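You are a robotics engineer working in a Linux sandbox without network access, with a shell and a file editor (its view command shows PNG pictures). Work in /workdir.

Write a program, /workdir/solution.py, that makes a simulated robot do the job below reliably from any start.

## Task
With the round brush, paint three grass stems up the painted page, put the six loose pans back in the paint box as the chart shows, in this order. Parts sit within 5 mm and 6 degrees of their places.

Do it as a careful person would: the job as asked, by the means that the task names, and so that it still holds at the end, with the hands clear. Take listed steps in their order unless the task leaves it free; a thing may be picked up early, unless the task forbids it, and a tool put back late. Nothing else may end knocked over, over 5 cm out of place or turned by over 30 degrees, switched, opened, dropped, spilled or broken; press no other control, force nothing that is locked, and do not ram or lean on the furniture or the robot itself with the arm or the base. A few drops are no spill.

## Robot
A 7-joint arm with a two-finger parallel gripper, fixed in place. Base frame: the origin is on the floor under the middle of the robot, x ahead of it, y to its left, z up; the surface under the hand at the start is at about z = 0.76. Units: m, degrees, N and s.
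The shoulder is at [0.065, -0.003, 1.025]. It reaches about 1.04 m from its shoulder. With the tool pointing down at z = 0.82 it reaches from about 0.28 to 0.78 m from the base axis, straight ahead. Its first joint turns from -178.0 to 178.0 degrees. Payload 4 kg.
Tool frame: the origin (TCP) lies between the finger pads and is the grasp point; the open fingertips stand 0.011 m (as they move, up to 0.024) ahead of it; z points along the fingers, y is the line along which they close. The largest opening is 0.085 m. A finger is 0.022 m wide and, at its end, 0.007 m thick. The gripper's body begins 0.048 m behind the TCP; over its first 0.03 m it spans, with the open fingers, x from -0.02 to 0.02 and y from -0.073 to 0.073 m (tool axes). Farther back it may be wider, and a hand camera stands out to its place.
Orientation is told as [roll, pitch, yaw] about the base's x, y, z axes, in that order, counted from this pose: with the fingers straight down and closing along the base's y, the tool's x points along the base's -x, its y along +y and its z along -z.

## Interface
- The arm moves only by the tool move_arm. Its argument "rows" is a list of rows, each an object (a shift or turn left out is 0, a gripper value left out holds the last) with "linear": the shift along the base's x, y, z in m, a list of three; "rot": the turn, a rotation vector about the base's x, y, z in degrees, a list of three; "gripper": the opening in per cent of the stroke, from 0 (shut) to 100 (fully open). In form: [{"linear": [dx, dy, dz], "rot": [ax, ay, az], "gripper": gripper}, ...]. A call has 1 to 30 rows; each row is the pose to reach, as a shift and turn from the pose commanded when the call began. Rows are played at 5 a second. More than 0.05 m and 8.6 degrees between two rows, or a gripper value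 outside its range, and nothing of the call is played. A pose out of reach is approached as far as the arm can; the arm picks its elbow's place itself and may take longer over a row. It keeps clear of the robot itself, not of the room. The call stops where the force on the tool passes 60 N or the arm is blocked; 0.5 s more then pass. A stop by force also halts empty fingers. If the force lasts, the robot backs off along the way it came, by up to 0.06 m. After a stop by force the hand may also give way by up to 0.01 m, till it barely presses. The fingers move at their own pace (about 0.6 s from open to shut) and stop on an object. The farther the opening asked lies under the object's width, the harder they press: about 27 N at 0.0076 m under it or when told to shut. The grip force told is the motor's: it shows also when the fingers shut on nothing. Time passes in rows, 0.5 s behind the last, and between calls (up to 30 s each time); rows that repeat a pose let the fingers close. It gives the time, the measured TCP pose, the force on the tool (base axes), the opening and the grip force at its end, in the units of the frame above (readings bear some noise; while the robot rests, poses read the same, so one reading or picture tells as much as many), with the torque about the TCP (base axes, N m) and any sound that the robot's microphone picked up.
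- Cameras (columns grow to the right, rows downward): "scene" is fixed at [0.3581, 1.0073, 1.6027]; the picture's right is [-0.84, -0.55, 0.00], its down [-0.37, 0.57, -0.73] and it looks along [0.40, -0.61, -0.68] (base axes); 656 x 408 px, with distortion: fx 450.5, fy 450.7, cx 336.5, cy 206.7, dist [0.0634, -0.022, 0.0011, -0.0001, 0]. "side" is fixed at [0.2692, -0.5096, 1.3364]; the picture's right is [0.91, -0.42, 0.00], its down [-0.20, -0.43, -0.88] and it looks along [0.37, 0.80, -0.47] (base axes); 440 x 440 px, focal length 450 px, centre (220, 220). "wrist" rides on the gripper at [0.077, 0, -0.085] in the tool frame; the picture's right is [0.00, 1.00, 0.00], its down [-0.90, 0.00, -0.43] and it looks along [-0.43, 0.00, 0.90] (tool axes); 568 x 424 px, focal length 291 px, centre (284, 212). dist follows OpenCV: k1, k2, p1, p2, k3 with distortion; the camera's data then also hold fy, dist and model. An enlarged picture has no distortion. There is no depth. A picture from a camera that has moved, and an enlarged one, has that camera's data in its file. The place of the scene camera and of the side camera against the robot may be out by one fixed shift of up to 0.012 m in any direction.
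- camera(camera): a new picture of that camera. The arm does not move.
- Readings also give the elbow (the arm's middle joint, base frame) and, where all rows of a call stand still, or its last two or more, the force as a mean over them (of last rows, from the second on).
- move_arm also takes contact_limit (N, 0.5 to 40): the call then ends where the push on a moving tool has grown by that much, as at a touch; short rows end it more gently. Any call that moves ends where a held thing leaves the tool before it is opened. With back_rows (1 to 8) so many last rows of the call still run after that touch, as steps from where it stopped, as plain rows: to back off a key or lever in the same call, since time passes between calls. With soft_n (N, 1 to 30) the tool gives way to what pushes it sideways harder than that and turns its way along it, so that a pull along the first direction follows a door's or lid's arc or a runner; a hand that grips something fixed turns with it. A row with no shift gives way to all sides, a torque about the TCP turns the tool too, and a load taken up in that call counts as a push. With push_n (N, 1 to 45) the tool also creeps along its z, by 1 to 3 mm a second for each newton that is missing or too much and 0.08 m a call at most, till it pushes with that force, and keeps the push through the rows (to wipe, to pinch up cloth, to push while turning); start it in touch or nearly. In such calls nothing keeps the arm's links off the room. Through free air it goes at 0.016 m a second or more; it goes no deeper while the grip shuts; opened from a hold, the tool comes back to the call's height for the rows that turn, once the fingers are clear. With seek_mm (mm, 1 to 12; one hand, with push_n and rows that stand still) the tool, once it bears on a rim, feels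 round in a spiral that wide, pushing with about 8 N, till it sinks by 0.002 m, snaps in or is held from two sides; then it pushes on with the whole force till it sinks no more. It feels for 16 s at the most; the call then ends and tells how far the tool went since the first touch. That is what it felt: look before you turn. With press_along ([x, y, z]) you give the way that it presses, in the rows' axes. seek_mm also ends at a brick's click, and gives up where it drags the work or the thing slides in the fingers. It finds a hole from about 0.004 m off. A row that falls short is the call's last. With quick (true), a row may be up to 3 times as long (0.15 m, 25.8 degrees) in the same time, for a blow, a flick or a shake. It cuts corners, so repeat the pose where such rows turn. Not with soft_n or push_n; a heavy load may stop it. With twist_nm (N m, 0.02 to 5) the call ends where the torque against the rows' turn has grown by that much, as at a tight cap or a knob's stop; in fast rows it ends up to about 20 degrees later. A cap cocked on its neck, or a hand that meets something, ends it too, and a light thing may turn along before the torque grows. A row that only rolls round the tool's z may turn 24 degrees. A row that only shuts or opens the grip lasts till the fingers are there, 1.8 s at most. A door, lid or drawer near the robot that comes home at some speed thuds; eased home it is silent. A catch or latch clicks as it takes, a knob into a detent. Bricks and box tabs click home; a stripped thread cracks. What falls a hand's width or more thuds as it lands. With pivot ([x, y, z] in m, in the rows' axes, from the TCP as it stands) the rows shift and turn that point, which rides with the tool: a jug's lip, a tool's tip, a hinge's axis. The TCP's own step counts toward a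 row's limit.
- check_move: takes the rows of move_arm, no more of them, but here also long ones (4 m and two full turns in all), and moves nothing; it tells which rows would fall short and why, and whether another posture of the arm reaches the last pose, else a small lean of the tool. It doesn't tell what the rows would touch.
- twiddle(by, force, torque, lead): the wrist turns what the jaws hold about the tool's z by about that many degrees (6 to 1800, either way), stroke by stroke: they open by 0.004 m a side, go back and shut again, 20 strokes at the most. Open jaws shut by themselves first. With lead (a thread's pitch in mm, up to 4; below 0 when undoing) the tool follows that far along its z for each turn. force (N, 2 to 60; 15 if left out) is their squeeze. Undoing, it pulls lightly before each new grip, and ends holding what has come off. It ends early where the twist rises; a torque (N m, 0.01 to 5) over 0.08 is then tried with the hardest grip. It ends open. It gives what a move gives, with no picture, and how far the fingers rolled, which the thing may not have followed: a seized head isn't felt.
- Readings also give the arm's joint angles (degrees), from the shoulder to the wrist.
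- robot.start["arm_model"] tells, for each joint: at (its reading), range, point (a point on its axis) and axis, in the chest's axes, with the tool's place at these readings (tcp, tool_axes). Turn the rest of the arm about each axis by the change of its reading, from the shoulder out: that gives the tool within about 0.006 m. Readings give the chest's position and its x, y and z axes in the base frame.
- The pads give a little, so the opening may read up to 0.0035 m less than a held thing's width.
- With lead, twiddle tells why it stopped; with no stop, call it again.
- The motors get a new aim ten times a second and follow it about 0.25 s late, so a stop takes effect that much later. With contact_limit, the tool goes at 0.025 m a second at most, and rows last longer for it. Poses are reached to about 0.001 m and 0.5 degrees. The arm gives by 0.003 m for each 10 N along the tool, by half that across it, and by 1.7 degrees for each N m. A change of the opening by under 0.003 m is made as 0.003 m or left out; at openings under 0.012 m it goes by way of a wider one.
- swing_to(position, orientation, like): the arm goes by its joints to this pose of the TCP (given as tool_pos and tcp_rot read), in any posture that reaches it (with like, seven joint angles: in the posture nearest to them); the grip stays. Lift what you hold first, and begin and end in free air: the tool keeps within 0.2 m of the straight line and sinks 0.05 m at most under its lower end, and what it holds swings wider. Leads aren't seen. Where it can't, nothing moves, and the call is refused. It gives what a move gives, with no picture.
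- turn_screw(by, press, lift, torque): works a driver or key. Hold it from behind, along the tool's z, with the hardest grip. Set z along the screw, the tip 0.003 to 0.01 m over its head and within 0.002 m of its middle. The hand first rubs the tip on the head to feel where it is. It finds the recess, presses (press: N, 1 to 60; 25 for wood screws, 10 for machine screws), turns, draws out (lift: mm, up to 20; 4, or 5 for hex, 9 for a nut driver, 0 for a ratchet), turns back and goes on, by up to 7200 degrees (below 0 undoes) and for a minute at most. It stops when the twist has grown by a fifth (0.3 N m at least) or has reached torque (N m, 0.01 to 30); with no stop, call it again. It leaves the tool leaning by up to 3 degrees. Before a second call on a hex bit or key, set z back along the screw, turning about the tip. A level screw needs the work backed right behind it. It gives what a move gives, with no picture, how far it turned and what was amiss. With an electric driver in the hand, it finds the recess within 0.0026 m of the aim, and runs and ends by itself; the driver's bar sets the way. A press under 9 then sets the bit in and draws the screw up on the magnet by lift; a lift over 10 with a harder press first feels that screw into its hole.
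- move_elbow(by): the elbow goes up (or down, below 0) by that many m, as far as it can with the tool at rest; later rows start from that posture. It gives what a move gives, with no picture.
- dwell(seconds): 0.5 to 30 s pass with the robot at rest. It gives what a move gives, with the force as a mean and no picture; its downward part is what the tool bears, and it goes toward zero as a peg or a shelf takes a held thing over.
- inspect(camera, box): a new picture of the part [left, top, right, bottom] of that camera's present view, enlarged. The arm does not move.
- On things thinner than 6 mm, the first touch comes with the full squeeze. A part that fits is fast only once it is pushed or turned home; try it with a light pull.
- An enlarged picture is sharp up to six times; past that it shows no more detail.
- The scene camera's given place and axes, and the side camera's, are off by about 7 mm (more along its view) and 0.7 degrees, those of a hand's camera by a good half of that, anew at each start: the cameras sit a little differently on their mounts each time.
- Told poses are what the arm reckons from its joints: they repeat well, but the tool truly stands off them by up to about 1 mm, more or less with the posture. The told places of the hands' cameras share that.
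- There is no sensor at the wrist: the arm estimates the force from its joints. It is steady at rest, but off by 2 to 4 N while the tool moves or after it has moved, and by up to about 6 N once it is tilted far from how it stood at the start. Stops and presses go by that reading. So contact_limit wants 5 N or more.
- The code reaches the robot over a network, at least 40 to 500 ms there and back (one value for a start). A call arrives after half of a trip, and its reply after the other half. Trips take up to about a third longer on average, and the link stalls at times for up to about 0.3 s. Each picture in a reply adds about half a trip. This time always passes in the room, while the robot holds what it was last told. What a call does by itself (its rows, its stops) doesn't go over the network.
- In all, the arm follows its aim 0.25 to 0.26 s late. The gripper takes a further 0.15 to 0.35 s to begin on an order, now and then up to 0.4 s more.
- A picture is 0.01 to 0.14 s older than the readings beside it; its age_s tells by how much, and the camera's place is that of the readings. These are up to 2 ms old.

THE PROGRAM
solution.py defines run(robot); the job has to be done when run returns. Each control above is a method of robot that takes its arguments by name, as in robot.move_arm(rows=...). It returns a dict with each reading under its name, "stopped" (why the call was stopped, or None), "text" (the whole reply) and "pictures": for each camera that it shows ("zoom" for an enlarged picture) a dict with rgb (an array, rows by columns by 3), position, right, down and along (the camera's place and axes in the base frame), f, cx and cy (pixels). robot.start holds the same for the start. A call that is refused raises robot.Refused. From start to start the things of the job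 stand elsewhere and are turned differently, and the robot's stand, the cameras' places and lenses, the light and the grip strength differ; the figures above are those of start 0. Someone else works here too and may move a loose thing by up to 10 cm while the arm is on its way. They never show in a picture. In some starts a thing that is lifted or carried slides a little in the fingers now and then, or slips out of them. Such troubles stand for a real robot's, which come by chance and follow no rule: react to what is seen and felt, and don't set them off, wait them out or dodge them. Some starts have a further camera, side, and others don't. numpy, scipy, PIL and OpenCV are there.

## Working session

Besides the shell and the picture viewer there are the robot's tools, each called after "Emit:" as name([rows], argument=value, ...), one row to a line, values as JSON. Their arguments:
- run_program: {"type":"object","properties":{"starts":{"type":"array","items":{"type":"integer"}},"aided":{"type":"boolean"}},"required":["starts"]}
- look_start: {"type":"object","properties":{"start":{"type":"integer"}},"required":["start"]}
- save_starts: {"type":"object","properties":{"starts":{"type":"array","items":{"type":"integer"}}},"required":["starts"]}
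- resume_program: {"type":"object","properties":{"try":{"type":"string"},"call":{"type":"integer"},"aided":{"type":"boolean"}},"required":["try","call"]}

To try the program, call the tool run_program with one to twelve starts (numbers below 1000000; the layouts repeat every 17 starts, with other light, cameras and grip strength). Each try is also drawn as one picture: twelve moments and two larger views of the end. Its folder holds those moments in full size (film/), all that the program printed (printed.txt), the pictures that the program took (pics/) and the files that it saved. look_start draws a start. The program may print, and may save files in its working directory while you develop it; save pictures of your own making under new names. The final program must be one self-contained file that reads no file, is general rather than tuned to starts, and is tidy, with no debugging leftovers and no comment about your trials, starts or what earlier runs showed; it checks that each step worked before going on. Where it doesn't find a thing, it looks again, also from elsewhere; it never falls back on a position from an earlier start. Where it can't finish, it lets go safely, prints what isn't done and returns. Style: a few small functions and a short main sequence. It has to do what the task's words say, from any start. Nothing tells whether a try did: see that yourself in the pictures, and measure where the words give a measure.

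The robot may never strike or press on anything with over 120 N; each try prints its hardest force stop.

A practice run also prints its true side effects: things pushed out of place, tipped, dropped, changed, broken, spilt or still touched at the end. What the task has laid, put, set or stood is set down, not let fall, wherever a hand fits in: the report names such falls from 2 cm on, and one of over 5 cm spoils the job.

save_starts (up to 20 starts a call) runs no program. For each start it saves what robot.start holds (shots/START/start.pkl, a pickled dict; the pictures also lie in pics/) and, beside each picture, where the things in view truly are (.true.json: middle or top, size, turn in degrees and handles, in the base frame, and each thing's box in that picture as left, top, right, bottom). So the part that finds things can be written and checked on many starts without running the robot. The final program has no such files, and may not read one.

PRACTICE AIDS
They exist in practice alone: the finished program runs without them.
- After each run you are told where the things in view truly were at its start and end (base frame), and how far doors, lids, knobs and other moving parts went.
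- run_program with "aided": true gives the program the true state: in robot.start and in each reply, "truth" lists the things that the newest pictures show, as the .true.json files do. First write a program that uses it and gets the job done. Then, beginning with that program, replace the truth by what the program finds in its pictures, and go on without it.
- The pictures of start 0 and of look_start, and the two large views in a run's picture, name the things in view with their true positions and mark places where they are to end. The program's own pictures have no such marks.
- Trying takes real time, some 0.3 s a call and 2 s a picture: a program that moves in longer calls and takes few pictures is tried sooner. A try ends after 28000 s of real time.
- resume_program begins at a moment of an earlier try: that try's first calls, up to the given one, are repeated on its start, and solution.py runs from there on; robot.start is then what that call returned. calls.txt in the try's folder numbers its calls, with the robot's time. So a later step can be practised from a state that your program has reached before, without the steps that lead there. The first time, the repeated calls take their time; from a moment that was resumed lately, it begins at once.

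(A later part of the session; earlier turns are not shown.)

Emit:
run_program(starts=[0])

```text
start 0: the program crashed; ended at 57 s after 29 calls; force stops 0; side effects: none; picture: runs/013_start0/film.png
truly, at the start (base frame, m): round brush middle [0.621, 0.456, 0.775], turned 92.0 degrees; painted page middle [0.759, 0.466, 0.769], turned to -0.0 degrees (shut 0.0, open 180.0); orange paint pan middle [0.573, 0.05, 0.765], turned 12.0 degrees; scarlet paint pan middle [0.548, 0.296, 0.765], turned -12.0 degrees; olive green paint pan middle [0.566, 0.225, 0.765], turned -17.0 degrees; lemon yellow paint pan middle [0.545, -0.017, 0.765], turned 3.0 degrees; sky blue paint pan middle [0.547, 0.358, 0.765], turned -24.0 degrees; mint green paint pan middle [0.581, 0.135, 0.765], turned -4.0 degrees
truly, at the end (base frame, m): round brush middle [0.622, 0.455, 0.898], turned 92.0 degrees; painted page middle [0.759, 0.466, 0.769], turned to -0.0 degrees (shut 0.0, open 180.0); orange paint pan middle [0.573, 0.05, 0.765], turned 12.0 degrees; scarlet paint pan middle [0.548, 0.296, 0.765], turned -12.0 degrees; olive green paint pan middle [0.566, 0.225, 0.765], turned -17.0 degrees; lemon yellow paint pan middle [0.545, -0.017, 0.765], turned 3.0 degrees; sky blue paint pan middle [0.547, 0.358, 0.765], turned -24.0 degrees; mint green paint pan middle [0.581, 0.135, 0.765], turned -4.0 degrees; sketchbook middle [0.759, 0.47, 0.769], turned -88.0 degrees; crimson paint pan middle [0.652, 0.255, 0.768], turned -95.0 degrees; rose madder paint pan middle [0.679, 0.254, 0.768], turned -95.0 degrees; carmine paint pan middle [0.706, 0.249, 0.768], turned -95.0 degrees; vermilion paint pan middle [0.734, 0.249, 0.768], turned -95.0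 degrees; ochre yellow paint pan middle [0.648, 0.211, 0.768], turned -95.0 degrees; red paint pan middle [0.761, 0.246, 0.768], turned -95.0 degrees; sketchbook cover middle [0.749, 0.695, 0.762], turned to 180.0 degrees (shut 0.0, open 180.0)
truly, parts that move: painted page turns from 0 (shut) to 180 (open) degrees: -0 at the start, -0 to -0 on the way, -0 at the end; sketchbook cover turns from 0 (shut) to 180 (open) degrees: 180 at the start, 180 to 180 on the way, 180 at the end
.4651 0.769 ] 2.0 0.734
  ~ 37.6 [0.5451, 0.4426, 0.9942] [0.0, 14.9, -164.9] F [1.8, -3.3, -0.2] gap 0.0852 q [31, 46, -36, 57, 36, 74, -48]  
brush [0.6212 0.4583 0.775 ] 92.0 0.942
   [(array([0.6212, 0.4576, 0.775 ]), np.float64(91.5), np.float32(0.904855)), (array([0.6213, 0.4513, 0.775 ]), np.float64(-88.50000000000001), np.float32(0.8536651))]
  ~ 44.5 [0.6241, 0.3759, 0.9355] [-0.1, -20.0, 91.7] F [0.0, -2.2, 1.3] gap 0.0852 q [28, 50, 8, 53, -26, 71, -105]  
  ~ 46.5 [0.6208, 0.4566, 0.8565] [0.1, -20.0, 91.2] F [0.6, -2.3, -0.2] gap 0.0852 q [34, 60, 8, 47, -27, 66, -110]  
brush again [0.6219 0.4576 0.775 ] 92.0 0.889
  ~ 48.7 [0.6208, 0.4565, 0.8567] [0.1, -20.0, 91.2] F [0.6, -2.2, -0.2] gap 0.0304 q [34, 60, 8, 47, -27, 66, -110]  
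  ~ 49.9 [0.6219, 0.4665, 0.8117] [0.0, -20.0, 91.8] F [1.6, -3.0, 0.9] gap 0.0304 q [35, 63, 7, 48, -27, 62, -109]  
  ~ 52.2 [0.6218, 0.4661, 0.795] [0.0, -20.0, 91.8] F [0.8, -2.7, 1.8] gap 0.0304 q [35, 64, 7, 48, -28, 60, -108]  
  ~ 54.6 [0.6219, 0.4662, 0.7954] [-0.1, -20.0, 91.8] F [0.6, -2.8, 3.6] gap 0.0116 q [35, 64, 7, 48, -27, 60, -108]  
  ~ 56.6 [0.6219, 0.4652, 0.9196] [0.0, -20.0, 91.8] F [1.2, -3.6, -1.2] gap 0.0116 q [35, 58, 9, 39, -26, 75, -114]  
Traceback (most recent call last):
  File "solution.py", line 752, in run
    paint_stems(hand, desk)
    ~~~~~~~~~~~^^^^^^^^^^^^
  File "solution.py", line 643, in paint_stems
    brush = Brush(hand, desk)
  File "solution.py", line 565, in __init__
    go_midway(hand, desk)
    ~~~~~~~~~^^^^^^^^^^^^
  File "solution.py", line 514, in go_midway
    hand.swing(tool_pose([*desk.box([-0.06, 0.05, 0])[:2], 0.97], (0, 25, 195)), (0, 45, -10))
    ~~~~~~~~~~^^^^^^^^^^^^^^^^^^^^^^^^^^^^^^^^^^^^^^^^^^^^^^^^^^^^^^^^^^^^^^^^^^^^^^^^^^^^^^^^
  File "solution.py", line 402, in swing
    self.state = self.robot.swing_to(position=list(goal.p), orientation=list(rpy), like=[bearing, 45, 0, 70, *wrist])
                 ~~~~~~~~~~~~~~~~~~~^^^^^^^^^^^^^^^^^^^^^^^^^^^^^^^^^^^^^^^^^^^^^^^^^^^^^^^^^^^^^^^^^^^^^^^^^^^^^^^^^
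Refused: it found no way there; nothing moved
```

```bash
cd /workdir && cat build.sh && cat src/a_head.py && cat src/c_hand.py && cat src/z_dev.py
```

```text
#!/bin/bash
cd /workdir
cat src/a_head.py src/b_see.py src/c_hand.py src/d_job.py src/z_dev.py "$@" > solution.py
python -c "import solution"
"""Paint three grass stems up the painted page, then put the loose pans back as the chart shows."""
import cv2
import numpy as np
from scipy.ndimage import gaussian_filter1d
from scipy.optimize import least_squares, linear_sum_assignment
from scipy.spatial.transform import Rotation

# Heights and sizes of the things, in m.
TABLE = 0.76
PAN = np.array([0.0266, 0.0439, 0.010])
HOLLOW = PAN[:2] - 0.0024
BOX = np.array([0.235, 0.197])
ROWS, COLUMNS, LOOSE, PITCH = 8, 4, 6, np.array([0.0272, 0.045])
PAN_TOPS, BOX_RIM, PAINT = TABLE + 0.013, TABLE + 0.019, TABLE + 0.009
PAGE, PAPER = np.array([0.29, 0.21]), TABLE + 0.009
JAR_RADIUS, WATER, OVER_JARS = 0.039, TABLE + 0.046, TABLE + 0.135
BRUSH_LENGTH, BRUSH_AXIS = 0.182, PAPER + 0.006
BRUSH_SHAPE = ([0, 0.008, 0.015, 0.041, 0.055, 0.072, 0.090, 0.135, 0.182],  # way from the tip
               [0, 0.005, 0.0035, 0.005, 0.010, 0.012, 0.012, 0.010, 0.005])  # thickness there


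class Trouble(Exception):
    """A step did not work."""


class Pose:
    """A frame: calling it takes points from that frame to the outer one."""

    def __init__(self, p=(0, 0, 0), rpy=(0, 0, 0), R=None):
        self.p = np.array(p, float)
        self.R = Rotation.from_euler('xyz', rpy, degrees=True).as_matrix() if R is None else R

    def __call__(self, points):
        return np.asarray(points) @ self.R.T + self.p

    def __matmul__(self, other):
        return Pose(self(other.p), R=self.R @ other.R)

    def inv(self):
        return Pose(-self.p @ self.R, R=self.R.T)

    def up(self, dz):
        return Pose(self.p + [0, 0, dz], R=self.R)

    @property
    def yaw(self):
        return np.degrees(np.arctan2(self.R[1, 0], self.R[0, 0]))

    @property
    def tilt(self):
        return np.degrees(np.arccos(min(1, self.R[2, 2])))


def level(p, yaw=0, z=None):
    return Pose([p[0], p[1], p[2] if z is None else z], [0, 0, yaw])


def tool_pose(p, rpy):
    """A pose of the tool, with the angles counted as the robot tells them."""
    return Pose(p, rpy) @ Pose(rpy=(0, 180, 0))


# Places on the hand, and how it holds things (the tool's pose in the thing's frame).
CAMERA = np.array([0.077, 0, -0.085])
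FINGER_CORNER = np.array([-0.011, 0, 0.0218])
PAN_GRIP = tool_pose([-0.003, 0, -0.004], (0, 20, 180)) @ Pose(-FINGER_CORNER)
BRUSH_GRIP = tool_pose([0.0087, 0, 0.0208], (0, -20, 0))
BRUSH_PINCH = 0.016


def held_tip(swivel):
    """The held brush's tip in the tool's frame, x along the brush."""
    pinch = BRUSH_GRIP.inv() @ Pose([BRUSH_PINCH, 0, 0], (0, -swivel, 0))
    return pinch @ Pose([BRUSH_LENGTH / 2 - BRUSH_PINCH, 0, 0])


# ---------------------------------------------------------------- moving

class Hand:
    """The robot's tool, moved in straight lines from its measured pose."""

    def __init__(self, robot):
        self.robot, self.state, self.mount = robot, robot.start, Pose()

    @property
    def pose(self):
        return tool_pose(self.state['tool_pos'], self.state['tcp_rot'])

    @property
    def gap(self):
        return self.state['finger_gap']

    def play(self, rows, **options):
        self.state = self.robot.move_arm(rows=rows, **options)
        return self.state['stopped']

    def move(self, goal, step=0.04, **options):
        """Go to the goal with `step` metres a row. Gives the reason if the move was stopped."""
        while True:
            shift = goal.p - self.pose.p
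            turn = Rotation.from_matrix(goal.R @ self.pose.R.T).as_rotvec(degrees=True)
            count = int(max(np.linalg.norm(shift) / step, np.linalg.norm(turn) / 8)) + 1
            parts = np.arange(1, min(count, 30) + 1) / count
            stopped = self.play([{'linear': list(k * shift), 'rot': list(k * turn)} for k in parts], **options)
            if stopped or count <= 30 or np.linalg.norm(goal.p - self.pose.p) > np.linalg.norm(shift) * (1 - parts[-1] / 2) + 0.01:
                return stopped

    def go(self, goal, step=0.04):
        stopped = self.move(goal, step)
        if stopped or np.linalg.norm(goal.p - self.pose.p) > 0.005:
            raise Trouble(stopped or 'a place is out of reach')

    def settle(self, goal):
        """Go to the goal and take out what is left of the error."""
        self.go(goal, 0.015)
        for _ in range(4):
            if np.linalg.norm((goal.p - self.pose.p)[:2]) > 0.00025:
                self.go(goal)

    def feel_down(self, z, step=0.0005):
        """Sink gently to the height z. Tells whether the tool touched something on the way."""
        return bool(self.move(self.pose.up(z - self.pose.p[2]), step, contact_limit=5))

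    def rise(self, z):
        if self.pose.p[2] < z - 0.002:
            self.move(self.pose.up(z - self.pose.p[2]), 0.02)

    def swing(self, goal, wrist):
        """Go by the joints, to the elbow-up posture whose last three joints are nearest to `wrist`."""
        rpy = Rotation.from_matrix((goal @ Pose(rpy=(0, 180, 0))).R).as_euler('xyz', degrees=True)
        bearing = np.degrees(np.arctan2(goal.p[1], goal.p[0]))
        self.state = self.robot.swing_to(position=list(goal.p), orientation=list(rpy), like=[bearing, 45, 0, 70, *wrist])
        self.go(goal)

    def grip(self, gap):
        self.play([{'gripper': min(100, gap / 0.00085)}] * 3)

    def look(self, around=None, size=0):
        """A picture of the wrist camera; with a pose and a size, enlarged on that rectangle."""
        if around is None:
            picture = self.robot.camera(camera='wrist')['pictures']['wrist']
            return View(picture, self.mount, self.gap)
        whole = self.robot.start['pictures']['wrist']
        camera = self.pose @ tool_pose(self.robot.start['tool_pos'], self.robot.start['tcp_rot']).inv() @ View(whole, self.mount, 0).camera
        corners = camera.inv()(around(lattice(size, np.asarray(size) / 2))).reshape(-1, 3)
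        pixels = corners[:, :2] / corners[:, 2:] * whole['f'] + [whole['cx'], whole['cy']]
        frame = np.array(whole['rgb'].shape[1::-1])
        extent = frame * np.clip((np.ptp(pixels, axis=0) / frame).max(), 1 / 6, 1)
        corner = np.clip((pixels.min(0) + pixels.max(0) - extent) / 2, 0, frame - extent)
        reply = self.robot.inspect(camera='wrist', box=[int(x) for x in (*corner, *(corner + extent))])
        return View(reply['pictures']['zoom'], self.mount, self.gap)

    def view_from(self, target, distance, tilt=20, yaw=180):
        """Move so that the target lies in the middle of what the fingers leave free of the picture."""
        turned = tool_pose(target, (0, tilt, yaw))
        self.move(turned @ Pose(-CAMERA - distance * np.array([-0.2, 0, 0.98])))




np.set_printoptions(precision=4, suppress=True, linewidth=200)
def log(*a):
    print(*[round(float(x), 3) if isinstance(x, (float, np.floating)) else x for x in a])

_play = Hand.play
def play(self, rows, **o):
    r = _play(self, rows, **o)
    L = self.state
    print('  ~', L['t'], L['tool_pos'], L['tcp_rot'], 'F', L['force'], 'gap', L['finger_gap'], 'q', [round(q) for q in L['joint angles']], (r or '')[:90], 'SHORT' if 'reach' in L['text'] else '')
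    return r
Hand.play = play
```

```bash
cd /workdir && cat src/b_see.py
```

```text
# ---------------------------------------------------------------- seeing

class View:
    """A white-balanced picture of the wrist camera, with the camera's pose."""

    def __init__(self, picture, mount, gap):
        axes = np.array([picture['right'], picture['down'], picture['along']])
        self.camera = Pose(picture['position'], R=axes.T) @ mount
        self.f, self.centre, self.gap = picture['f'], np.array([picture['cx'], picture['cy']]), gap
        rgb = picture['rgb'].astype(np.float32)
        pale = rgb.min(2)
        self.rgb = rgb / np.maximum(rgb[pale >= np.percentile(pale, 92)].mean(0), 1)

    def rays(self, points):
        q = self.camera.inv()(points)
        return q[..., :2] / np.maximum(q[..., 2:], 1e-3)

    def sees(self, points):
        """Which points are in the picture and not behind the fingers."""
        ray = self.rays(points)
        pixel = self.centre + self.f * ray
        inside = ((pixel > 1) & (pixel < np.array(self.rgb.shape[1::-1]) - 1)).all(-1)
        between = (abs(ray[..., 0]) < 3.7 * self.gap - 0.04) & (ray[..., 1] < 0.6)
        return inside & ((ray[..., 1] < 0.12) | between)

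    def colours(self, points, grain=0):
        """The colours at a two-dimensional array of points, evened out over `grain` metres."""
        pixel = (self.centre + self.f * self.rays(points) - 0.5).astype(np.float32)
        sigma = 0.4 * grain * self.f / np.linalg.norm(points.mean((0, 1)) - self.camera.p)
        rgb = cv2.GaussianBlur(self.rgb, (0, 0), sigma) if sigma > 0.4 else self.rgb
        return cv2.remap(rgb, pixel, None, cv2.INTER_LINEAR, borderMode=cv2.BORDER_REPLICATE)


def lattice(size, step):
    """Points that cover a rectangle round the origin."""
    counts = np.round(np.broadcast_to(size, 2) / step / 2).astype(int)
    x, y = np.meshgrid(*[np.arange(-n, n + 1) for n in counts], indexing='ij')
    return np.dstack([x, y, 0 * x]) * np.append(np.broadcast_to(step, 2), 0)


def within(points, size):
    return (abs(points[..., :2]) < np.asarray(size) / 2).all(-1)


def ramp(values, low, high):
    return np.clip((values - low) / (high - low), 0, 1)


def paleness(rgb):
    return rgb.min(-1)


def ink(rgb):
    return ramp(rgb.min(-1), 0.7, 0.4)


def darkness(rgb):
    return ramp(rgb.max(-1), 0.65, 0.35)


def colourfulness(rgb):
    return ramp(np.ptp(rgb, axis=-1), 0.08, 0.25)


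def match(view, feature, template, step, around, span, yaws, ignore=None):
    """Slide and turn a template over the plane of `around`; gives its best pose and score."""
    template = template.astype(np.float32)
    grid = lattice((np.array(template.shape) - 1) * step + 2 * np.asarray(span), step)
    best = (around, 0)
    for yaw in yaws:
        frame = around @ level((0, 0, 0), yaw)
        points = frame(grid)
        seen = np.where(view.sees(points), feature(view.colours(points, step)), template.mean() / 2)
        seen = (seen if ignore is None else seen * ~ignore(points)).astype(np.float32)
        contrast = cv2.matchTemplate(seen, template, cv2.TM_CCOEFF) / (template.var() * template.size)
        score = np.minimum(cv2.matchTemplate(seen, template, cv2.TM_CCOEFF_NORMED), 4 * contrast)
        i, j = np.unravel_index(score.argmax(), score.shape)
        if score[i, j] > best[1]:
            best = frame @ Pose(grid[i + len(template) // 2, j + template.shape[1] // 2]), score[i, j]
    return best


def footprint(pose, size):
    return lambda points: within(pose.inv()(points), size)


def spot_box(view, around):
    grid = lattice(BOX + 0.04, 0.004)
    return match(view, ink, within(grid, BOX), 0.004, level(around, z=PAN_TOPS), 0.4, range(-30, 31, 3))


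def spot_rims(view, box, heights=(0,)):
    """The lattice of the pans' white rims, tried at several heights."""
    grid = lattice(PITCH * [ROWS, COLUMNS] + 0.008, 0.001)
    off = abs((grid[..., :2] / PITCH + 0.5) % 1 - 0.5) * PITCH
    rims = np.exp(-(off.min(-1) / 0.0014) ** 2) * within(grid, PITCH * [ROWS, COLUMNS] + 0.001)
    return max((match(view, paleness, rims, 0.001, box.up(dz), 0.02, np.arange(-4, 4.1, 1)) for dz in heights),
               key=lambda found: found[1])


def spot_page(view, around, span, yaws, box):
    """A sheet covered with small marks, its spiral included."""
    def marked(rgb):
        pale = paleness(rgb)
        marks = ramp(cv2.morphologyEx(pale, cv2.MORPH_BLACKHAT, np.ones((7, 7))), 0.06, 0.15)
        return cv2.morphologyEx(marks, cv2.MORPH_CLOSE, np.ones((7, 7)))
    sheet = within(lattice(PAGE + 0.05, 0.0025) - [-0.004, 0.015, 0], PAGE + [-0.006, 0.006])
    return match(view, marked, sheet, 0.0025, around, span, yaws, footprint(box, BOX + 0.02))


def spot_jar(view, around, span):
    """The murky, olive disc of the water."""
    def murk(rgb):
        red, green, blue = np.moveaxis(rgb, -1, 0)
        return darkness(rgb) * ramp(abs(red - green), 0.09, 0.05) * ramp(green - blue, 0.01, 0.04)
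    disc = np.linalg.norm(lattice(3 * JAR_RADIUS, 0.003), axis=-1) < JAR_RADIUS
    return match(view, murk, disc, 0.003, level(around, z=WATER), span, [0])


def spot_brush(view, around, span, yaws, step):
    """The brush's middle, with x towards its tip."""
    grid = lattice([BRUSH_LENGTH + 0.02, 0.026], step)
    thickness = np.interp(BRUSH_LENGTH / 2 - grid[..., 0], *BRUSH_SHAPE, left=-1, right=-1)
    template = ramp(thickness / 2 - abs(grid[..., 1]), -step / 2, step / 2)
    return match(view, darkness, template, step, around, span, yaws)


def fit_pan(view, pose, reach=0.0025, level_only=True):
    """Fit the inner edge of a pan's white rim. Gives the pose of its top and the share of edge that fits."""
    normals = np.repeat([[1, 0, 0], [-1, 0, 0], [0, 1, 0], [0, -1, 0]], 14, axis=0)
    along = np.tile(np.linspace(-0.8, 0.8, 14), 4)[:, None] * abs(normals[:, [1, 0, 2]])
    outline = (normals + along) * np.append(HOLLOW / 2, 0)
    free = np.eye(7)[[0, 1, 5, 6] if level_only else slice(6)]

    def misses(x):
        """How far the edge points lie off the outline, in mm, with x = shift, turn and the rim's blur."""
        inward = (pose @ Pose(x[:3] / 1000, x[3:6])).inv()
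        eye, hits = inward(view.camera.p), inward(edge)
        hits = eye + (hits - eye) * (eye[2] / (eye[2] - hits[:, 2:]))
        return 1000 * ((hits - outline) * normals).sum(1) + x[6]

    for width in (reach, 0.0015, 0.001):
        scans = pose(outline[:, None] + normals[:, None] * np.arange(-width, width, 0.00005)[:, None])
        slope = gaussian_filter1d(paleness(view.colours(scans)), 4, axis=1, order=1, mode='nearest')
        edge = scans[np.arange(len(scans)), slope.argmax(1)]
        weight = ramp(slope.max(1), 0.001, 0.005)
        x = least_squares(lambda x: np.append(weight * misses(x @ free), 0.02 * x), np.zeros(len(free)),
                          loss='cauchy', f_scale=width * 150).x @ free
        fits = weight * (abs(misses(x)) < 0.2 + 400 * np.linalg.norm(pose.p - view.camera.p) / view.f)
        pose = pose @ Pose(x[:3] / 1000, x[3:6])
    return pose, np.sort(fits.reshape(4, -1).mean(1))[:2].mean()


def paint_colour(view, pose):
    """The colour in a pan's hollow, leaving out what glares."""
    rgb = view.colours(pose(lattice(HOLLOW - 0.003, 0.001))).reshape(-1, 3)
    return np.median(rgb[paleness(rgb) <= np.percentile(paleness(rgb), 40)], axis=0)


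def cell_pose(box, cell):
    return box @ Pose([((ROWS - 1) / 2 - cell[0]) * PITCH[0], ((COLUMNS - 1) / 2 - cell[1]) * PITCH[1], 0])


def pans_in(view, box):
    """The fitted poses of the pans that stand in the box's cells and show clearly."""
    pans = {}
    for cell in np.ndindex(ROWS, COLUMNS):
        place = cell_pose(box, cell)
        if view.sees(place(lattice(PAN[:2], PAN[:2] / 2))).all():
            pan, share = fit_pan(view, place)
            if share > 0.6:
                pans[cell] = pan
    return pans


def calibrate(views, box):
    """The camera's offset from its told place and the box's pose, such that every view shows the pans on their grid."""
    sights = []
    for view in views:
        rims = spot_rims(view, box, np.arange(-0.015, 0.016, 0.003))[0]
        sights += [(view.camera, view.camera.inv()(pan.p), cell) for cell, pan in pans_in(view, rims).items()]
    if len(sights) < 20:
        raise Trouble('the pans in the box do not show clearly')

    def poses(x):
        return Pose(x[:3] / 1000, x[3:6]), box @ level([x[6] / 1000, x[7] / 1000, 0], x[8])

    def errors(x):
        mount, grid = poses(x)
        off = [cell_pose(grid, cell).inv()(cast(camera @ mount, ray, PAN_TOPS)) for camera, ray, cell in sights]
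        return np.append(np.array(off) * [2000, 1000, 0], 2 * x[3:6])

    r = least_squares(errors, np.zeros(9), loss='soft_l1')
    log('mount', r.x.round(2), len(sights), r.fun[:-3].reshape(-1, 3).std(0) / [2, 1, 1])
    return poses(r.x)


def cast(camera, ray, z):
    """Where a ray of the camera meets the level plane at z."""
    way = camera.R @ ray
    return camera.p + way * (z - camera.p[2]) / way[2]


def loose_pans(view, around, span, ignore):
    """The pans that lie on the table, as (pose, colour)."""
    points = level(around, z=TABLE + PAN[2])(lattice(2 * np.asarray(span), 0.001))
    blobs = (colourfulness(view.colours(points)) > 0.35) & view.sees(points) & ~ignore(points)
    blobs = cv2.morphologyEx(blobs.astype(np.uint8), cv2.MORPH_OPEN, np.ones((3, 3)))
    pans = []
    for contour in cv2.findContours(blobs, cv2.RETR_EXTERNAL, cv2.CHAIN_APPROX_NONE)[0]:
        (j, i), size, angle = cv2.minAreaRect(contour)
        if np.allclose(sorted(size), HOLLOW * 1000, atol=7):
            yaw = (-angle if size[0] > size[1] else 90 - angle)
            pan, share = fit_pan(view, level(points[round(i), round(j)], (yaw + 40) % 180 - 40))
            if share > 0.5:
                pans.append((pan, paint_colour(view, pan)))
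    return pans


def read_chart(view, colours, filled):
    """Find the grid on the wall that repeats the colours of the filled cells; gives all its colours and a score."""
    wall = Pose([1.15, view.camera.p[1] + 0.2, 0.95], [0, -90, 0])
    known = colours[filled] - colours[filled].mean(0)
    best = (None, 0)
    for width in np.geomspace(0.055, 0.115, 25):
        for height in width / np.geomspace(2.2, 2.9, 10):
            points = wall(lattice([0.7, 1.4], np.array([height, width]) / 6))[::-1, ::-1]
            rgb = view.colours(points, height / 4)
            grids = np.lib.stride_tricks.sliding_window_view(rgb, (6 * ROWS - 5, 6 * COLUMNS - 5), (0, 1))
            grids = np.moveaxis(grids[..., ::6, ::6], 2, -1)
            seen = grids[:, :, filled] - grids[:, :, filled].mean(2, keepdims=True)
            score = np.einsum('ijkl,kl->ij', seen, known) / np.sqrt(((seen ** 2).sum((2, 3)) + 0.01) * (known ** 2).sum())
            at = np.unravel_index(score.argmax(), score.shape)
            if score[at] > best[1]:
                best = grids[at] * colours[filled].mean(0) / grids[at][filled].mean(0), score[at]
    return best


def colour_gap(a, b):
    """How unlike two colours are, mostly by hue."""
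    a, b = [cv2.cvtColor(np.clip(np.float32([[c]]), 0, 1), cv2.COLOR_RGB2Lab)[0, 0] for c in (a, b)]
    hue = np.angle(complex(*a[1:]) / complex(*b[1:]), deg=True) if b[1:].any() else 180
    return np.linalg.norm([hue, 0.5 * (a[0] - b[0]), 0.3 * (np.hypot(*a[1:]) - np.hypot(*b[1:]))])


def read_cells(views, box):
    """The colour in each cell of the box, and which cells are filled: the others show the plain grey floor."""
    colours, unlike_floor = np.zeros((ROWS, COLUMNS, 3)), np.zeros((ROWS, COLUMNS))
    for cell in np.ndindex(ROWS, COLUMNS):
        place = cell_pose(box, cell)
        clear = [view for view in views if view.sees(place(lattice(HOLLOW, HOLLOW / 2))).all()]
        if not clear:
            raise Trouble('a part of the box is out of sight')
        colours[cell] = min((paint_colour(view, place) for view in clear), key=min)
        middle = min(np.median(view.colours(place(lattice(HOLLOW / 2, 0.001)))) for view in clear)
        unlike_floor[cell] = np.ptp(colours[cell]) + abs(middle - 0.57) + max(0, 0.3 - colours[cell].mean())
    log('floor', np.sort(unlike_floor, axis=None)[:9].round(2), [divmod(int(k), 4) for k in np.argsort(unlike_floor, axis=None)[:9]])
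    return colours, unlike_floor > np.sort(unlike_floor, axis=None)[LOOSE - 1]


def brush_swivel(view, tool):
    """How far the held brush has turned between the fingers, from where its tip shows against a blank ground."""
    angles = np.arange(-30, 30.1, 0.25)
    tips = np.array([(tool @ held_tip(angle)).p for angle in angles])
    across = np.arange(-0.002, 0.0021, 0.0005)[:, None] * tool.R[:, 1]
    pale = paleness(view.colours(tips[:, None] + across)).min(1)
    beyond = np.cumsum(ramp(pale / np.percentile(pale, 90), 0.5, 0.8) - 0.5)
    return angles[beyond.argmin()]
```

```bash
cd /workdir && cat src/d_job.py; ls; ls runs
```

```text
# ---------------------------------------------------------------- finding the things

class Desk:
    """Where the things stand, and which colour belongs in which empty cell."""

    def __init__(self, hand):
        hand.rise(1.0)
        hand.grip(0.085)
        hand.swing(tool_pose([0.66, 0.22, 1.14], (0, 25, 180)), (0, 70, -20))
        self.survey = [hand.look()]
        self.box = self.search(hand, 'paint box', 0.6, lambda view: spot_box(view, (0.7, 0.2)))
        self.study_box(hand)
        self.page = self.search(hand, 'painted page', 0.35, lambda view: spot_page(
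            view, level((0.7, 0.3, PAPER)), 0.35, range(-24, 25, 3), self.box))
        self.jar = self.search(hand, 'water jar', 0.6, lambda view: spot_jar(view, (0.75, 0.2), 0.45))
        self.study_jar(hand)
        self.study_chart(hand)
        self.study_page(hand)

    def search(self, hand, name, enough, spot):
        """Spot a thing in the pictures from high up, taking more from other places where needed."""
        places = [(0.72, 0.2), (0.6, 0.4), (0.6, 0.0), (0.78, 0.0), (0.72, 0.42)]
        for k, place in enumerate(places):
            if k == len(self.survey):
                hand.view_from([*place, TABLE], 0.48)
                self.survey.append(hand.look())
            pose, score = spot(self.survey[k])
            log(name, k, pose.p, pose.yaw, score)
            if score > enough:
                return pose
        raise Trouble(f'the {name} was not found')

    def study_box(self, hand):
        views = []
        for tilt, yaw in (5, 180), (30, 180), (22, 240):
            hand.view_from(self.box.p, 0.29, tilt, self.box.yaw + yaw)
            views.append(hand.look(self.box, BOX))
        hand.mount, self.box = calibrate(views, self.box)
        for view in views + self.survey:
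            view.camera = view.camera @ hand.mount
        self.colours, self.filled = read_cells(views + self.survey, self.box)
        greenness = np.where(self.filled, self.colours @ [-1, 1, -1], -1)
        self.green = cell_pose(self.box, np.unravel_index(greenness.argmax(), greenness.shape))
        log('box', self.box.p, self.box.yaw, 'green', self.green.p)

    def study_jar(self, hand):
        hand.view_from(self.jar.p, 0.40, 35)
        jar, score = spot_jar(hand.look(), self.jar.p, 0.05)
        log('jar', jar.p, score)
        if score > 0.6:
            self.jar = jar

    def study_chart(self, hand):
        for bearing in 20, 35, 5, -15:
            hand.move(Pose(rpy=(0, 0, bearing)) @ tool_pose([0.83, 0, 1.26], (0, 60, 180)))
            self.chart, score = read_chart(hand.look(), self.colours, self.filled)
            log('chart', score)
            if score > 0.85:
                return
        raise Trouble('the chart was not found')

    def study_page(self, hand):
        for tilt in 20, 25, 15:
            hand.view_from(self.page.p, 0.42, tilt, 180 + self.page.yaw + 10)
            page, score = spot_page(hand.look(), self.page, 0.08, range(-7, 8), self.box)
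            log('page', page.p, page.yaw, score)
            shift, self.page = np.linalg.norm(page.p - self.page.p), page
            if score > 0.5 and shift < 0.03:
                return
        raise Trouble('the painted page does not show clearly')

    def clear_spot(self, near, radius):
        """The bare place on the table that is nearest to the given one."""
        view, points = self.survey[0], level(near, z=TABLE)(lattice(0.5, 0.004))
        rgb = view.colours(points, 0.004)
        bare = (np.maximum(ink(rgb), colourfulness(rgb)) < 0.5) & view.sees(points) & ~footprint(self.page, PAGE + 0.02)(points)
        room = cv2.distanceTransform(bare.astype(np.uint8), cv2.DIST_L2, 3) * 0.004
        cost = np.linalg.norm(points[..., :2] - near[:2], axis=-1) + 20 * np.maximum(0, radius - room)
        return points.reshape(-1, 3)[cost.argmin()]


# ---------------------------------------------------------------- painting

def go_midway(hand, desk):
    """A pose over the box from which the arm can swing to all its working postures."""
    hand.swing(tool_pose([*desk.box([-0.06, 0.05, 0])[:2], 0.97], (0, 25, 195)), (0, 45, -10))


def find_brush(hand, desk, near):
    """Look for the brush round a place, and then further off."""
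    for shift, distance in ((0, 0, 0), 0.33), ((-0.06, -0.06, 0), 0.45), ((0.06, 0, 0), 0.45):
        hand.view_from(near + shift, distance, 15, 195)
        brush, score = spot_brush(hand.look(), level(near, z=BRUSH_AXIS), 0.18, range(0, 180, 4), 0.002)
        log('brush', brush.p, brush.yaw, score)
        if score > 0.7:
            view = hand.look(brush, [0.24, 0.08])
            found = [spot_brush(view, brush, 0.03, np.arange(-3, 3.1, 0.5) + way, 0.0007) for way in (0, 180)]
            log('  ', [(b.p, b.yaw, s) for b, s in found])
            return max(found, key=lambda pair: pair[1])[0]
    raise Trouble('the round brush was not found')


def take_brush(hand, desk):
    """Grip the brush by its belly and lift it. Gives the pose that it lay in."""
    near = desk.page([-PAGE[0] / 2, 0, 0])
    for _ in range(4):
        brush = find_brush(hand, desk, near)
        hand.swing((brush @ Pose([-0.09, 0, 0.14]) @ BRUSH_GRIP), (-20, 65, -115))
        hand.move(brush @ Pose([-0.01, 0, 0.06]) @ BRUSH_GRIP)
        again, score = spot_brush(hand.look(), brush, 0.02, np.arange(-4, 4.1, 0.5), 0.0007)
        log('brush again', again.p, again.yaw, score)
        near = brush.p
        if score > 0.7:
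            brush = again
            hand.grip(0.03)
            hand.go((brush @ BRUSH_GRIP).up(0.015))
            hand.feel_down((brush @ BRUSH_GRIP).p[2], 0.002)
            hand.grip(0)
            hand.rise(0.92)
            if holds_brush(hand):
                return brush
        hand.grip(0.085)
        hand.rise(0.92)
    raise Trouble('the round brush could not be picked up')


def holds_brush(hand):
    return 0.006 < hand.gap < 0.015


class Brush:
    """The brush in the hand, held upright and moved by its tip."""

    def __init__(self, hand, desk):
        self.hand, self.desk, self.swivel = hand, desk, 0
        self.rest = take_brush(hand, desk)
        go_midway(hand, desk)
        hand.swing(self.tool([*desk.green.p[:2], OVER_JARS], 15), (0, -45, -10))

    def tool(self, tip, facing):
        return Pose(tip, (0, 93, facing + 180)) @ held_tip(self.swivel).inv()

    def go(self, tip, facing, step=0.04):
        self.hand.go(self.tool(tip, facing), step)

    def check(self, facing):
        """See how the brush sits in the fingers."""
        hand = self.hand
        self.swivel = brush_swivel(hand.look(hand.pose @ held_tip(0) @ Pose(rpy=(0, 90, 0)), [0.08, 0.02]), hand.pose)
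        log('swivel', self.swivel)

    def touch(self, point, facing):
        """Set the tip down on a point; gives the height at which it met something."""
        self.go(point + [0, 0, 0.04], facing)
        self.go(point + [0, 0, 0.008], facing, 0.02)
        if not self.hand.feel_down(self.hand.pose.p[2] - 0.02):
            raise Trouble('the brush met nothing')
        z = (self.hand.pose @ held_tip(self.swivel)).p[2]
        log('touch', z - point[2])
        return z

    def load(self):
        """Wet the brush in the jar and rub it in the green pan."""
        jar, green = self.desk.jar.p, self.desk.green
        between = (jar + green.p) / 2
        self.go([*green.p[:2], OVER_JARS], 15)
        self.go([*between[:2], OVER_JARS], 15)
        self.check(15)
        self.go([*jar[:2], OVER_JARS], 15)
        self.go([*jar[:2], WATER - 0.014], 15, 0.015)
        self.hand.robot.dwell(seconds=2)
        self.go([*jar[:2], OVER_JARS], 15, 0.02)
        self.go([*green.p[:2], OVER_JARS], 15)
        self.touch(np.array([*green.p[:2], PAINT]), 15)
        for _ in range(2):
            self.hand.play([{'linear': list(green.R[:, 1] * 0.004 * np.sin(k * np.pi / 4))} for k in range(1, 25)])
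        self.hand.rise(self.hand.pose.p[2] + 0.05)

    def stroke(self, foot, head):
        """Draw a line; gives the share of it that shows on the page afterwards."""
        line = level((foot + head) / 2, self.desk.page.yaw)
        watch = line([-0.10, -0.09, 0.07])
        self.go(watch, 70)
        before = self.hand.look(line, [STEM + 0.02, 0.04])
        lift = self.touch(foot, 75) - PAPER - 0.001
        self.go(foot + [0, 0, lift], 75)
        self.go(head + [0, 0, lift], 75, 0.006)
        self.hand.rise(self.hand.pose.p[2] + 0.04)
        self.go(watch, 70)
        return painted_share(before, self.hand.look(line, [STEM + 0.02, 0.04]), line)

    def put_back(self):
        hand, lying = self.hand, self.rest @ Pose([BRUSH_LENGTH / 2, 0, 0]) @ held_tip(self.swivel).inv()
        self.go([*self.desk.green.p[:2], OVER_JARS], 15)
        go_midway(hand, self.desk)
        hand.swing(lying @ Pose([0.07, 0, -0.12]), (-20, 65, -115))
        hand.go(lying.up(0.02))
        hand.feel_down(lying.p[2], 0.001)
        hand.grip(0.03)
        hand.rise(0.92)
        hand.grip(0.085)


STEM = 0.135


def painted_share(before, after, line):
    points = line(lattice([STEM - 0.01, 0.03], 0.001))
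    old, new = (view.colours(points, 0.002)[..., 0] for view in (before, after))
    change = abs(new / np.median(new / old) - old)
    return (cv2.dilate(change, np.ones((3, 7))) > 0.06).mean(0).max()


def paint_stems(hand, desk):
    brush = Brush(hand, desk)
    for across in -0.06, -0.02, 0.02:
        foot, head = desk.page([[0.028 - PAGE[0] / 2, across, 0], [0.028 + STEM - PAGE[0] / 2, across, 0]])
        brush.load()
        log('stem', brush.stroke(foot, head))
    brush.put_back()


# ---------------------------------------------------------------- putting the pans back

def sort_pans(hand, desk):
    """Which loose pan belongs in which empty cell, as {cell: (pose, colour)}."""
    cells, pans = [tuple(cell) for cell in np.argwhere(~desk.filled)], []
    for offset in (-0.21, 0), (-0.26, 0.18), (-0.26, -0.18), (-0.12, -0.2), (-0.12, 0.2):
        centre = desk.box([*offset, 0])
        hand.view_from(centre, 0.38, 0)
        pans += [new for new in loose_pans(hand.look(), centre, [0.2, 0.4], footprint(desk.box, BOX + 0.01))
                 if all(np.linalg.norm(new[0].p - pan.p) > 0.02 for pan, _ in pans)]
        if len(pans) >= len(cells):
            break
    gaps = np.array([[colour_gap(desk.chart[cell], colour) for _, colour in pans] for cell in cells])
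    log(gaps.round())
    return {cells[i]: pans[j] for i, j in zip(*linear_sum_assignment(gaps))}


def find_pan(hand, desk, near, colour):
    for shift, distance in ((0, 0, 0), 0.30), ((-0.08, 0.08, 0), 0.38), ((0, -0.1, 0), 0.38):
        hand.view_from(near + shift, distance, 0)
        pans = loose_pans(hand.look(), near, 0.25, footprint(desk.box, BOX + 0.01))
        pans = sorted((colour_gap(colour, seen), k, pan) for k, (pan, seen) in enumerate(pans))
        if pans and pans[0][0] < 12:
            return pans[0][2]
    raise Trouble('a loose pan was not found')


def take_pan(hand, desk, pan, colour):
    """Grip a pan by the top of its ends and lift it."""
    for _ in range(4):
        hand.go((pan @ PAN_GRIP).up(0.04))
        hand.grip(0.056)
        view = hand.look(pan, [0.05, 0.07])
        seen, share = fit_pan(view, pan, 0.004)
        log('pan', seen.p, seen.yaw, share, colour_gap(colour, paint_colour(view, seen)))
        if share > 0.6 and colour_gap(colour, paint_colour(view, seen)) < 12:
            hand.go((seen @ PAN_GRIP).up(0.007), 0.02)
            hand.feel_down((seen @ PAN_GRIP).p[2], 0.002)
            hand.grip(PAN[1] - 0.008)
            hand.rise(hand.pose.p[2] + 0.026)
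            if abs(hand.gap - PAN[1]) < 0.003:
                return
        hand.grip(0.085)
        hand.rise(0.88)
        pan = find_pan(hand, desk, pan.p, colour)
    raise Trouble('a loose pan could not be picked up')


def free_place(view, desk, cell):
    """Where a pan fits into a cell, judged by the pans round it."""
    place = cell_pose(desk.box, cell)
    near = {}
    for step in np.ndindex(3, 3):
        step = np.array(step) - 1
        other = cell + step
        if step.any() and (0 <= other).all() and (other < desk.filled.shape).all() and desk.filled[tuple(other)]:
            pan, share = fit_pan(view, cell_pose(desk.box, other))
            log('    ', step, (place.inv()(pan.p)[:2] * 1000).round(1), round(pan.yaw, 1), round(share, 2))
            if share > 0.5:
                near[tuple(step)] = place.inv()(pan.p)
    offset = np.zeros(3)
    for axis, steps in enumerate(([(-1, 0), (1, 0)], [(0, -1), (0, 1)])):
        sides = [near[step][axis] for step in steps if step in near]
        if sides:
            offset[axis] = np.mean(sides) if len(sides) == 2 else sides[0] - np.sign(sides[0]) * (PAN[axis] + 0.0012)
    return place @ Pose(offset)


def seat_pan(hand, desk, cell):
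    place = cell_pose(desk.box, cell)
    hand.go((place @ Pose([-0.05, 0, 0.023]) @ PAN_GRIP), 0.03)
    held = hand.pose @ PAN_GRIP.inv()
    held, share = fit_pan(hand.look(held, [0.045, 0.06]), held, 0.003, False)
    grip = held.inv() @ hand.pose
    off = PAN_GRIP @ grip.inv()
    log('held', (off.p * 1000).round(2), Rotation.from_matrix(off.R).as_euler('xyz', degrees=True).round(1), share)
    place = free_place(hand.look(place, [0.085, 0.145]), desk, cell)
    lean = {0: 7, COLUMNS - 1: -7}.get(cell[1], 0)
    goal = place @ Pose(rpy=(lean, 0, 0)) @ grip
    hand.go(goal.up(0.023))
    hand.settle(goal.up(0.012 + (0.003 if lean else 0)))
    touched = hand.feel_down(goal.p[2] + (0.008 if lean else 0.005))
    log('in', touched, (hand.pose.p - goal.p) * 1000)
    hand.grip(PAN[1] + 0.005)
    hand.rise(hand.pose.p[2] + 0.022)
    pan, share = fit_pan(hand.look(place, [0.05, 0.07]), place, 0.003, False)
    log('seated', (place.inv()(pan.p) * 1000).round(1), round(pan.tilt, 1), round(pan.yaw - place.yaw, 1), share)
    desk.filled[cell] = True


def put_pans_back(hand, desk):
    go_midway(hand, desk)
    for cell, (pan, colour) in sort_pans(hand, desk).items():
        log('cell', cell)
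        take_pan(hand, desk, pan, colour)
        seat_pan(hand, desk, cell)


def run(robot):
    hand = Hand(robot)
    desk = Desk(hand)
    paint_stems(hand, desk)
    put_pans_back(hand, desk)
    hand.rise(0.95)
build.sh
ex1.py
ex10.py
ex2.py
ex3.py
ex4.py
ex5.py
ex6.py
ex7.py
ex8.py
ex9.py
kin.py
lib.py
mont.py
ortho.py
pics
runs
shots
solution.py
src
start0
t1.py
t2.py
t3.py
t4.py
t5.py
t6.py
t7.py
t8.py
v
002_start0
003_start0
004_start0
005_start0
006_start0
007_start0
008_start0
009_start0
010_start0
011_start0
011_start1
011_start10
011_start13
011_start14
011_start16
011_start3
011_start5
011_start8
012_start0
013_start0
```

```bash
cd /workdir && ls runs/013_start0 && tail -30 runs/013_start0/printed.txt | cut -c1-260; tail -8 runs/013_start0/calls.txt | cut -c1-300; cat kin.py; cat mont.py
```

```text
calls.txt
film
film.png
pics
printed.txt
solution.py
  ~ 48.7 [0.6208, 0.4565, 0.8567] [0.1, -20.0, 91.2] F [0.6, -2.2, -0.2] gap 0.0304 q [34, 60, 8, 47, -27, 66, -110]  
  ~ 49.9 [0.6219, 0.4665, 0.8117] [0.0, -20.0, 91.8] F [1.6, -3.0, 0.9] gap 0.0304 q [35, 63, 7, 48, -27, 62, -109]  
  ~ 52.2 [0.6218, 0.4661, 0.795] [0.0, -20.0, 91.8] F [0.8, -2.7, 1.8] gap 0.0304 q [35, 64, 7, 48, -28, 60, -108]  
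  ~ 54.6 [0.6219, 0.4662, 0.7954] [-0.1, -20.0, 91.8] F [0.6, -2.8, 3.6] gap 0.0116 q [35, 64, 7, 48, -27, 60, -108]  
  ~ 56.6 [0.6219, 0.4652, 0.9196] [0.0, -20.0, 91.8] F [1.2, -3.6, -1.2] gap 0.0116 q [35, 58, 9, 39, -26, 75, -114]  
Traceback (most recent call last):
  File "solution.py", line 752, in run
    paint_stems(hand, desk)
    ~~~~~~~~~~~^^^^^^^^^^^^
  File "solution.py", line 643, in paint_stems
    brush = Brush(hand, desk)
  File "solution.py", line 565, in __init__
    go_midway(hand, desk)
    ~~~~~~~~~^^^^^^^^^^^^
  File "solution.py", line 514, in go_midway
    hand.swing(tool_pose([*desk.box([-0.06, 0.05, 0])[:2], 0.97], (0, 25, 195)), (0, 45, -10))
    ~~~~~~~~~~^^^^^^^^^^^^^^^^^^^^^^^^^^^^^^^^^^^^^^^^^^^^^^^^^^^^^^^^^^^^^^^^^^^^^^^^^^^^^^^^
  File "solution.py", line 402, in swing
    self.state = self.robot.swing_to(position=list(goal.p), orientation=list(rpy), like=[bearing, 45, 0, 70, *wrist])
                 ~~~~~~~~~~~~~~~~~~~^^^^^^^^^^^^^^^^^^^^^^^^^^^^^^^^^^^^^^^^^^^^^^^^^^^^^^^^^^^^^^^^^^^^^^^^^^^^^^^^^
Refused: it found no way there; nothing moved
21 44.5 s move_arm
22 46.5 s move_arm
23 46.6 s camera
24 48.7 s move_arm
25 49.9 s move_arm
26 52.2 s move_arm
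27 54.6 s move_arm
28 56.6 s move_arm
import numpy as np, pickle
from scipy.spatial.transform import Rotation as Rot
from scipy.optimize import least_squares
from lib import *
S = pickle.load(open('/workdir/shots/0/start.pkl','rb')); M = S['arm_model']; CH = np.array(S['chest position'])
AT = np.array(M['at']); PT = np.array(M['point']); AX = np.array(M['axis']); RG = np.array(M['range'])
def fk(q):
    R = np.eye(3); t = np.zeros(3)
    for i in range(7):
        Ri = Rot.from_rotvec(AX[i]/np.linalg.norm(AX[i])*(q[i]-AT[i]), degrees=True).as_matrix()
        t = R @ (PT[i]-Ri@PT[i]) + t; R = R @ Ri
    return R @ np.array(M['tcp']) + t + CH, R @ np.array(M['tool_axes']).T
def ik(p, R, q0=None):
    if q0 is None: q0 = np.array([np.degrees(np.arctan2(p[1], p[0]-.06)), 50, 0, 55, 0, 60, 30.])
    def res(q):
        a, b = fk(q)
        return np.r_[(a-p)*1000, Rot.from_matrix(b@R.T).as_rotvec(degrees=True)*5, 0.002*q[2]]
    r = least_squares(res, np.clip(q0, RG[:,0]+.1, RG[:,1]-.1), bounds=(RG[:,0], RG[:,1]))
    return r.x, np.linalg.norm(r.fun[:6])
if __name__ == '__main__':
    print(fk([21.1, 43.4, 3.9, 59.6, -3.0, 77.2, 162.5]))
    for p in ([0.635,0.515,0.788],[0.566,0.57,0.788],[0.621,0.476,0.788]):
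        for t in (0,10,15,20):
            for nm,R in (('pitch',rv([0,-t,0])@rot_of([0,0,-90])),('roll',rv([t,0,0])@rot_of([0,0,-90]))):
                q,e = ik(np.array(p),R); print(p,nm,t,q.round(0),round(e,1))
    for p in ([0.816,0.238,0.795],[0.816,0.288,0.795],[0.766,0.338,0.795],[0.78,0.2,0.795]):
        for t in (0,5,10,15):
            q,e = ik(np.array(p),rv([0,-t,0])@rot_of([0,0,175])); print(p,t,q.round(0),round(e,1))
import cv2, numpy as np, sys
def montage(ims, cols, out, labels=None):
    h = max(x.shape[0] for x in ims); w = max(x.shape[1] for x in ims)
    rows = -(-len(ims)//cols)
    o = np.zeros((rows*h, cols*w, 3), np.uint8)
    for i, x in enumerate(ims):
        if x.ndim == 2: x = cv2.cvtColor(x, cv2.COLOR_GRAY2BGR)
        r, c = divmod(i, cols)
        o[r*h:r*h+x.shape[0], c*w:c*w+x.shape[1]] = x
        if labels: cv2.putText(o, str(labels[i]), (c*w+4, r*h+16), 0, 0.55, (0, 0, 255), 2)
    cv2.imwrite(out, o)
if __name__ == '__main__':
    cols = int(sys.argv[1]); sc = float(sys.argv[2]); fs = sys.argv[3:]
    ims = [cv2.resize(cv2.imread(f), None, fx=sc, fy=sc, interpolation=cv2.INTER_AREA if sc < 1 else cv2.INTER_CUBIC) for f in fs]
    montage(ims, cols, '/workdir/v/a.png', [f.split('/')[-1][:-4] for f in fs])
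```

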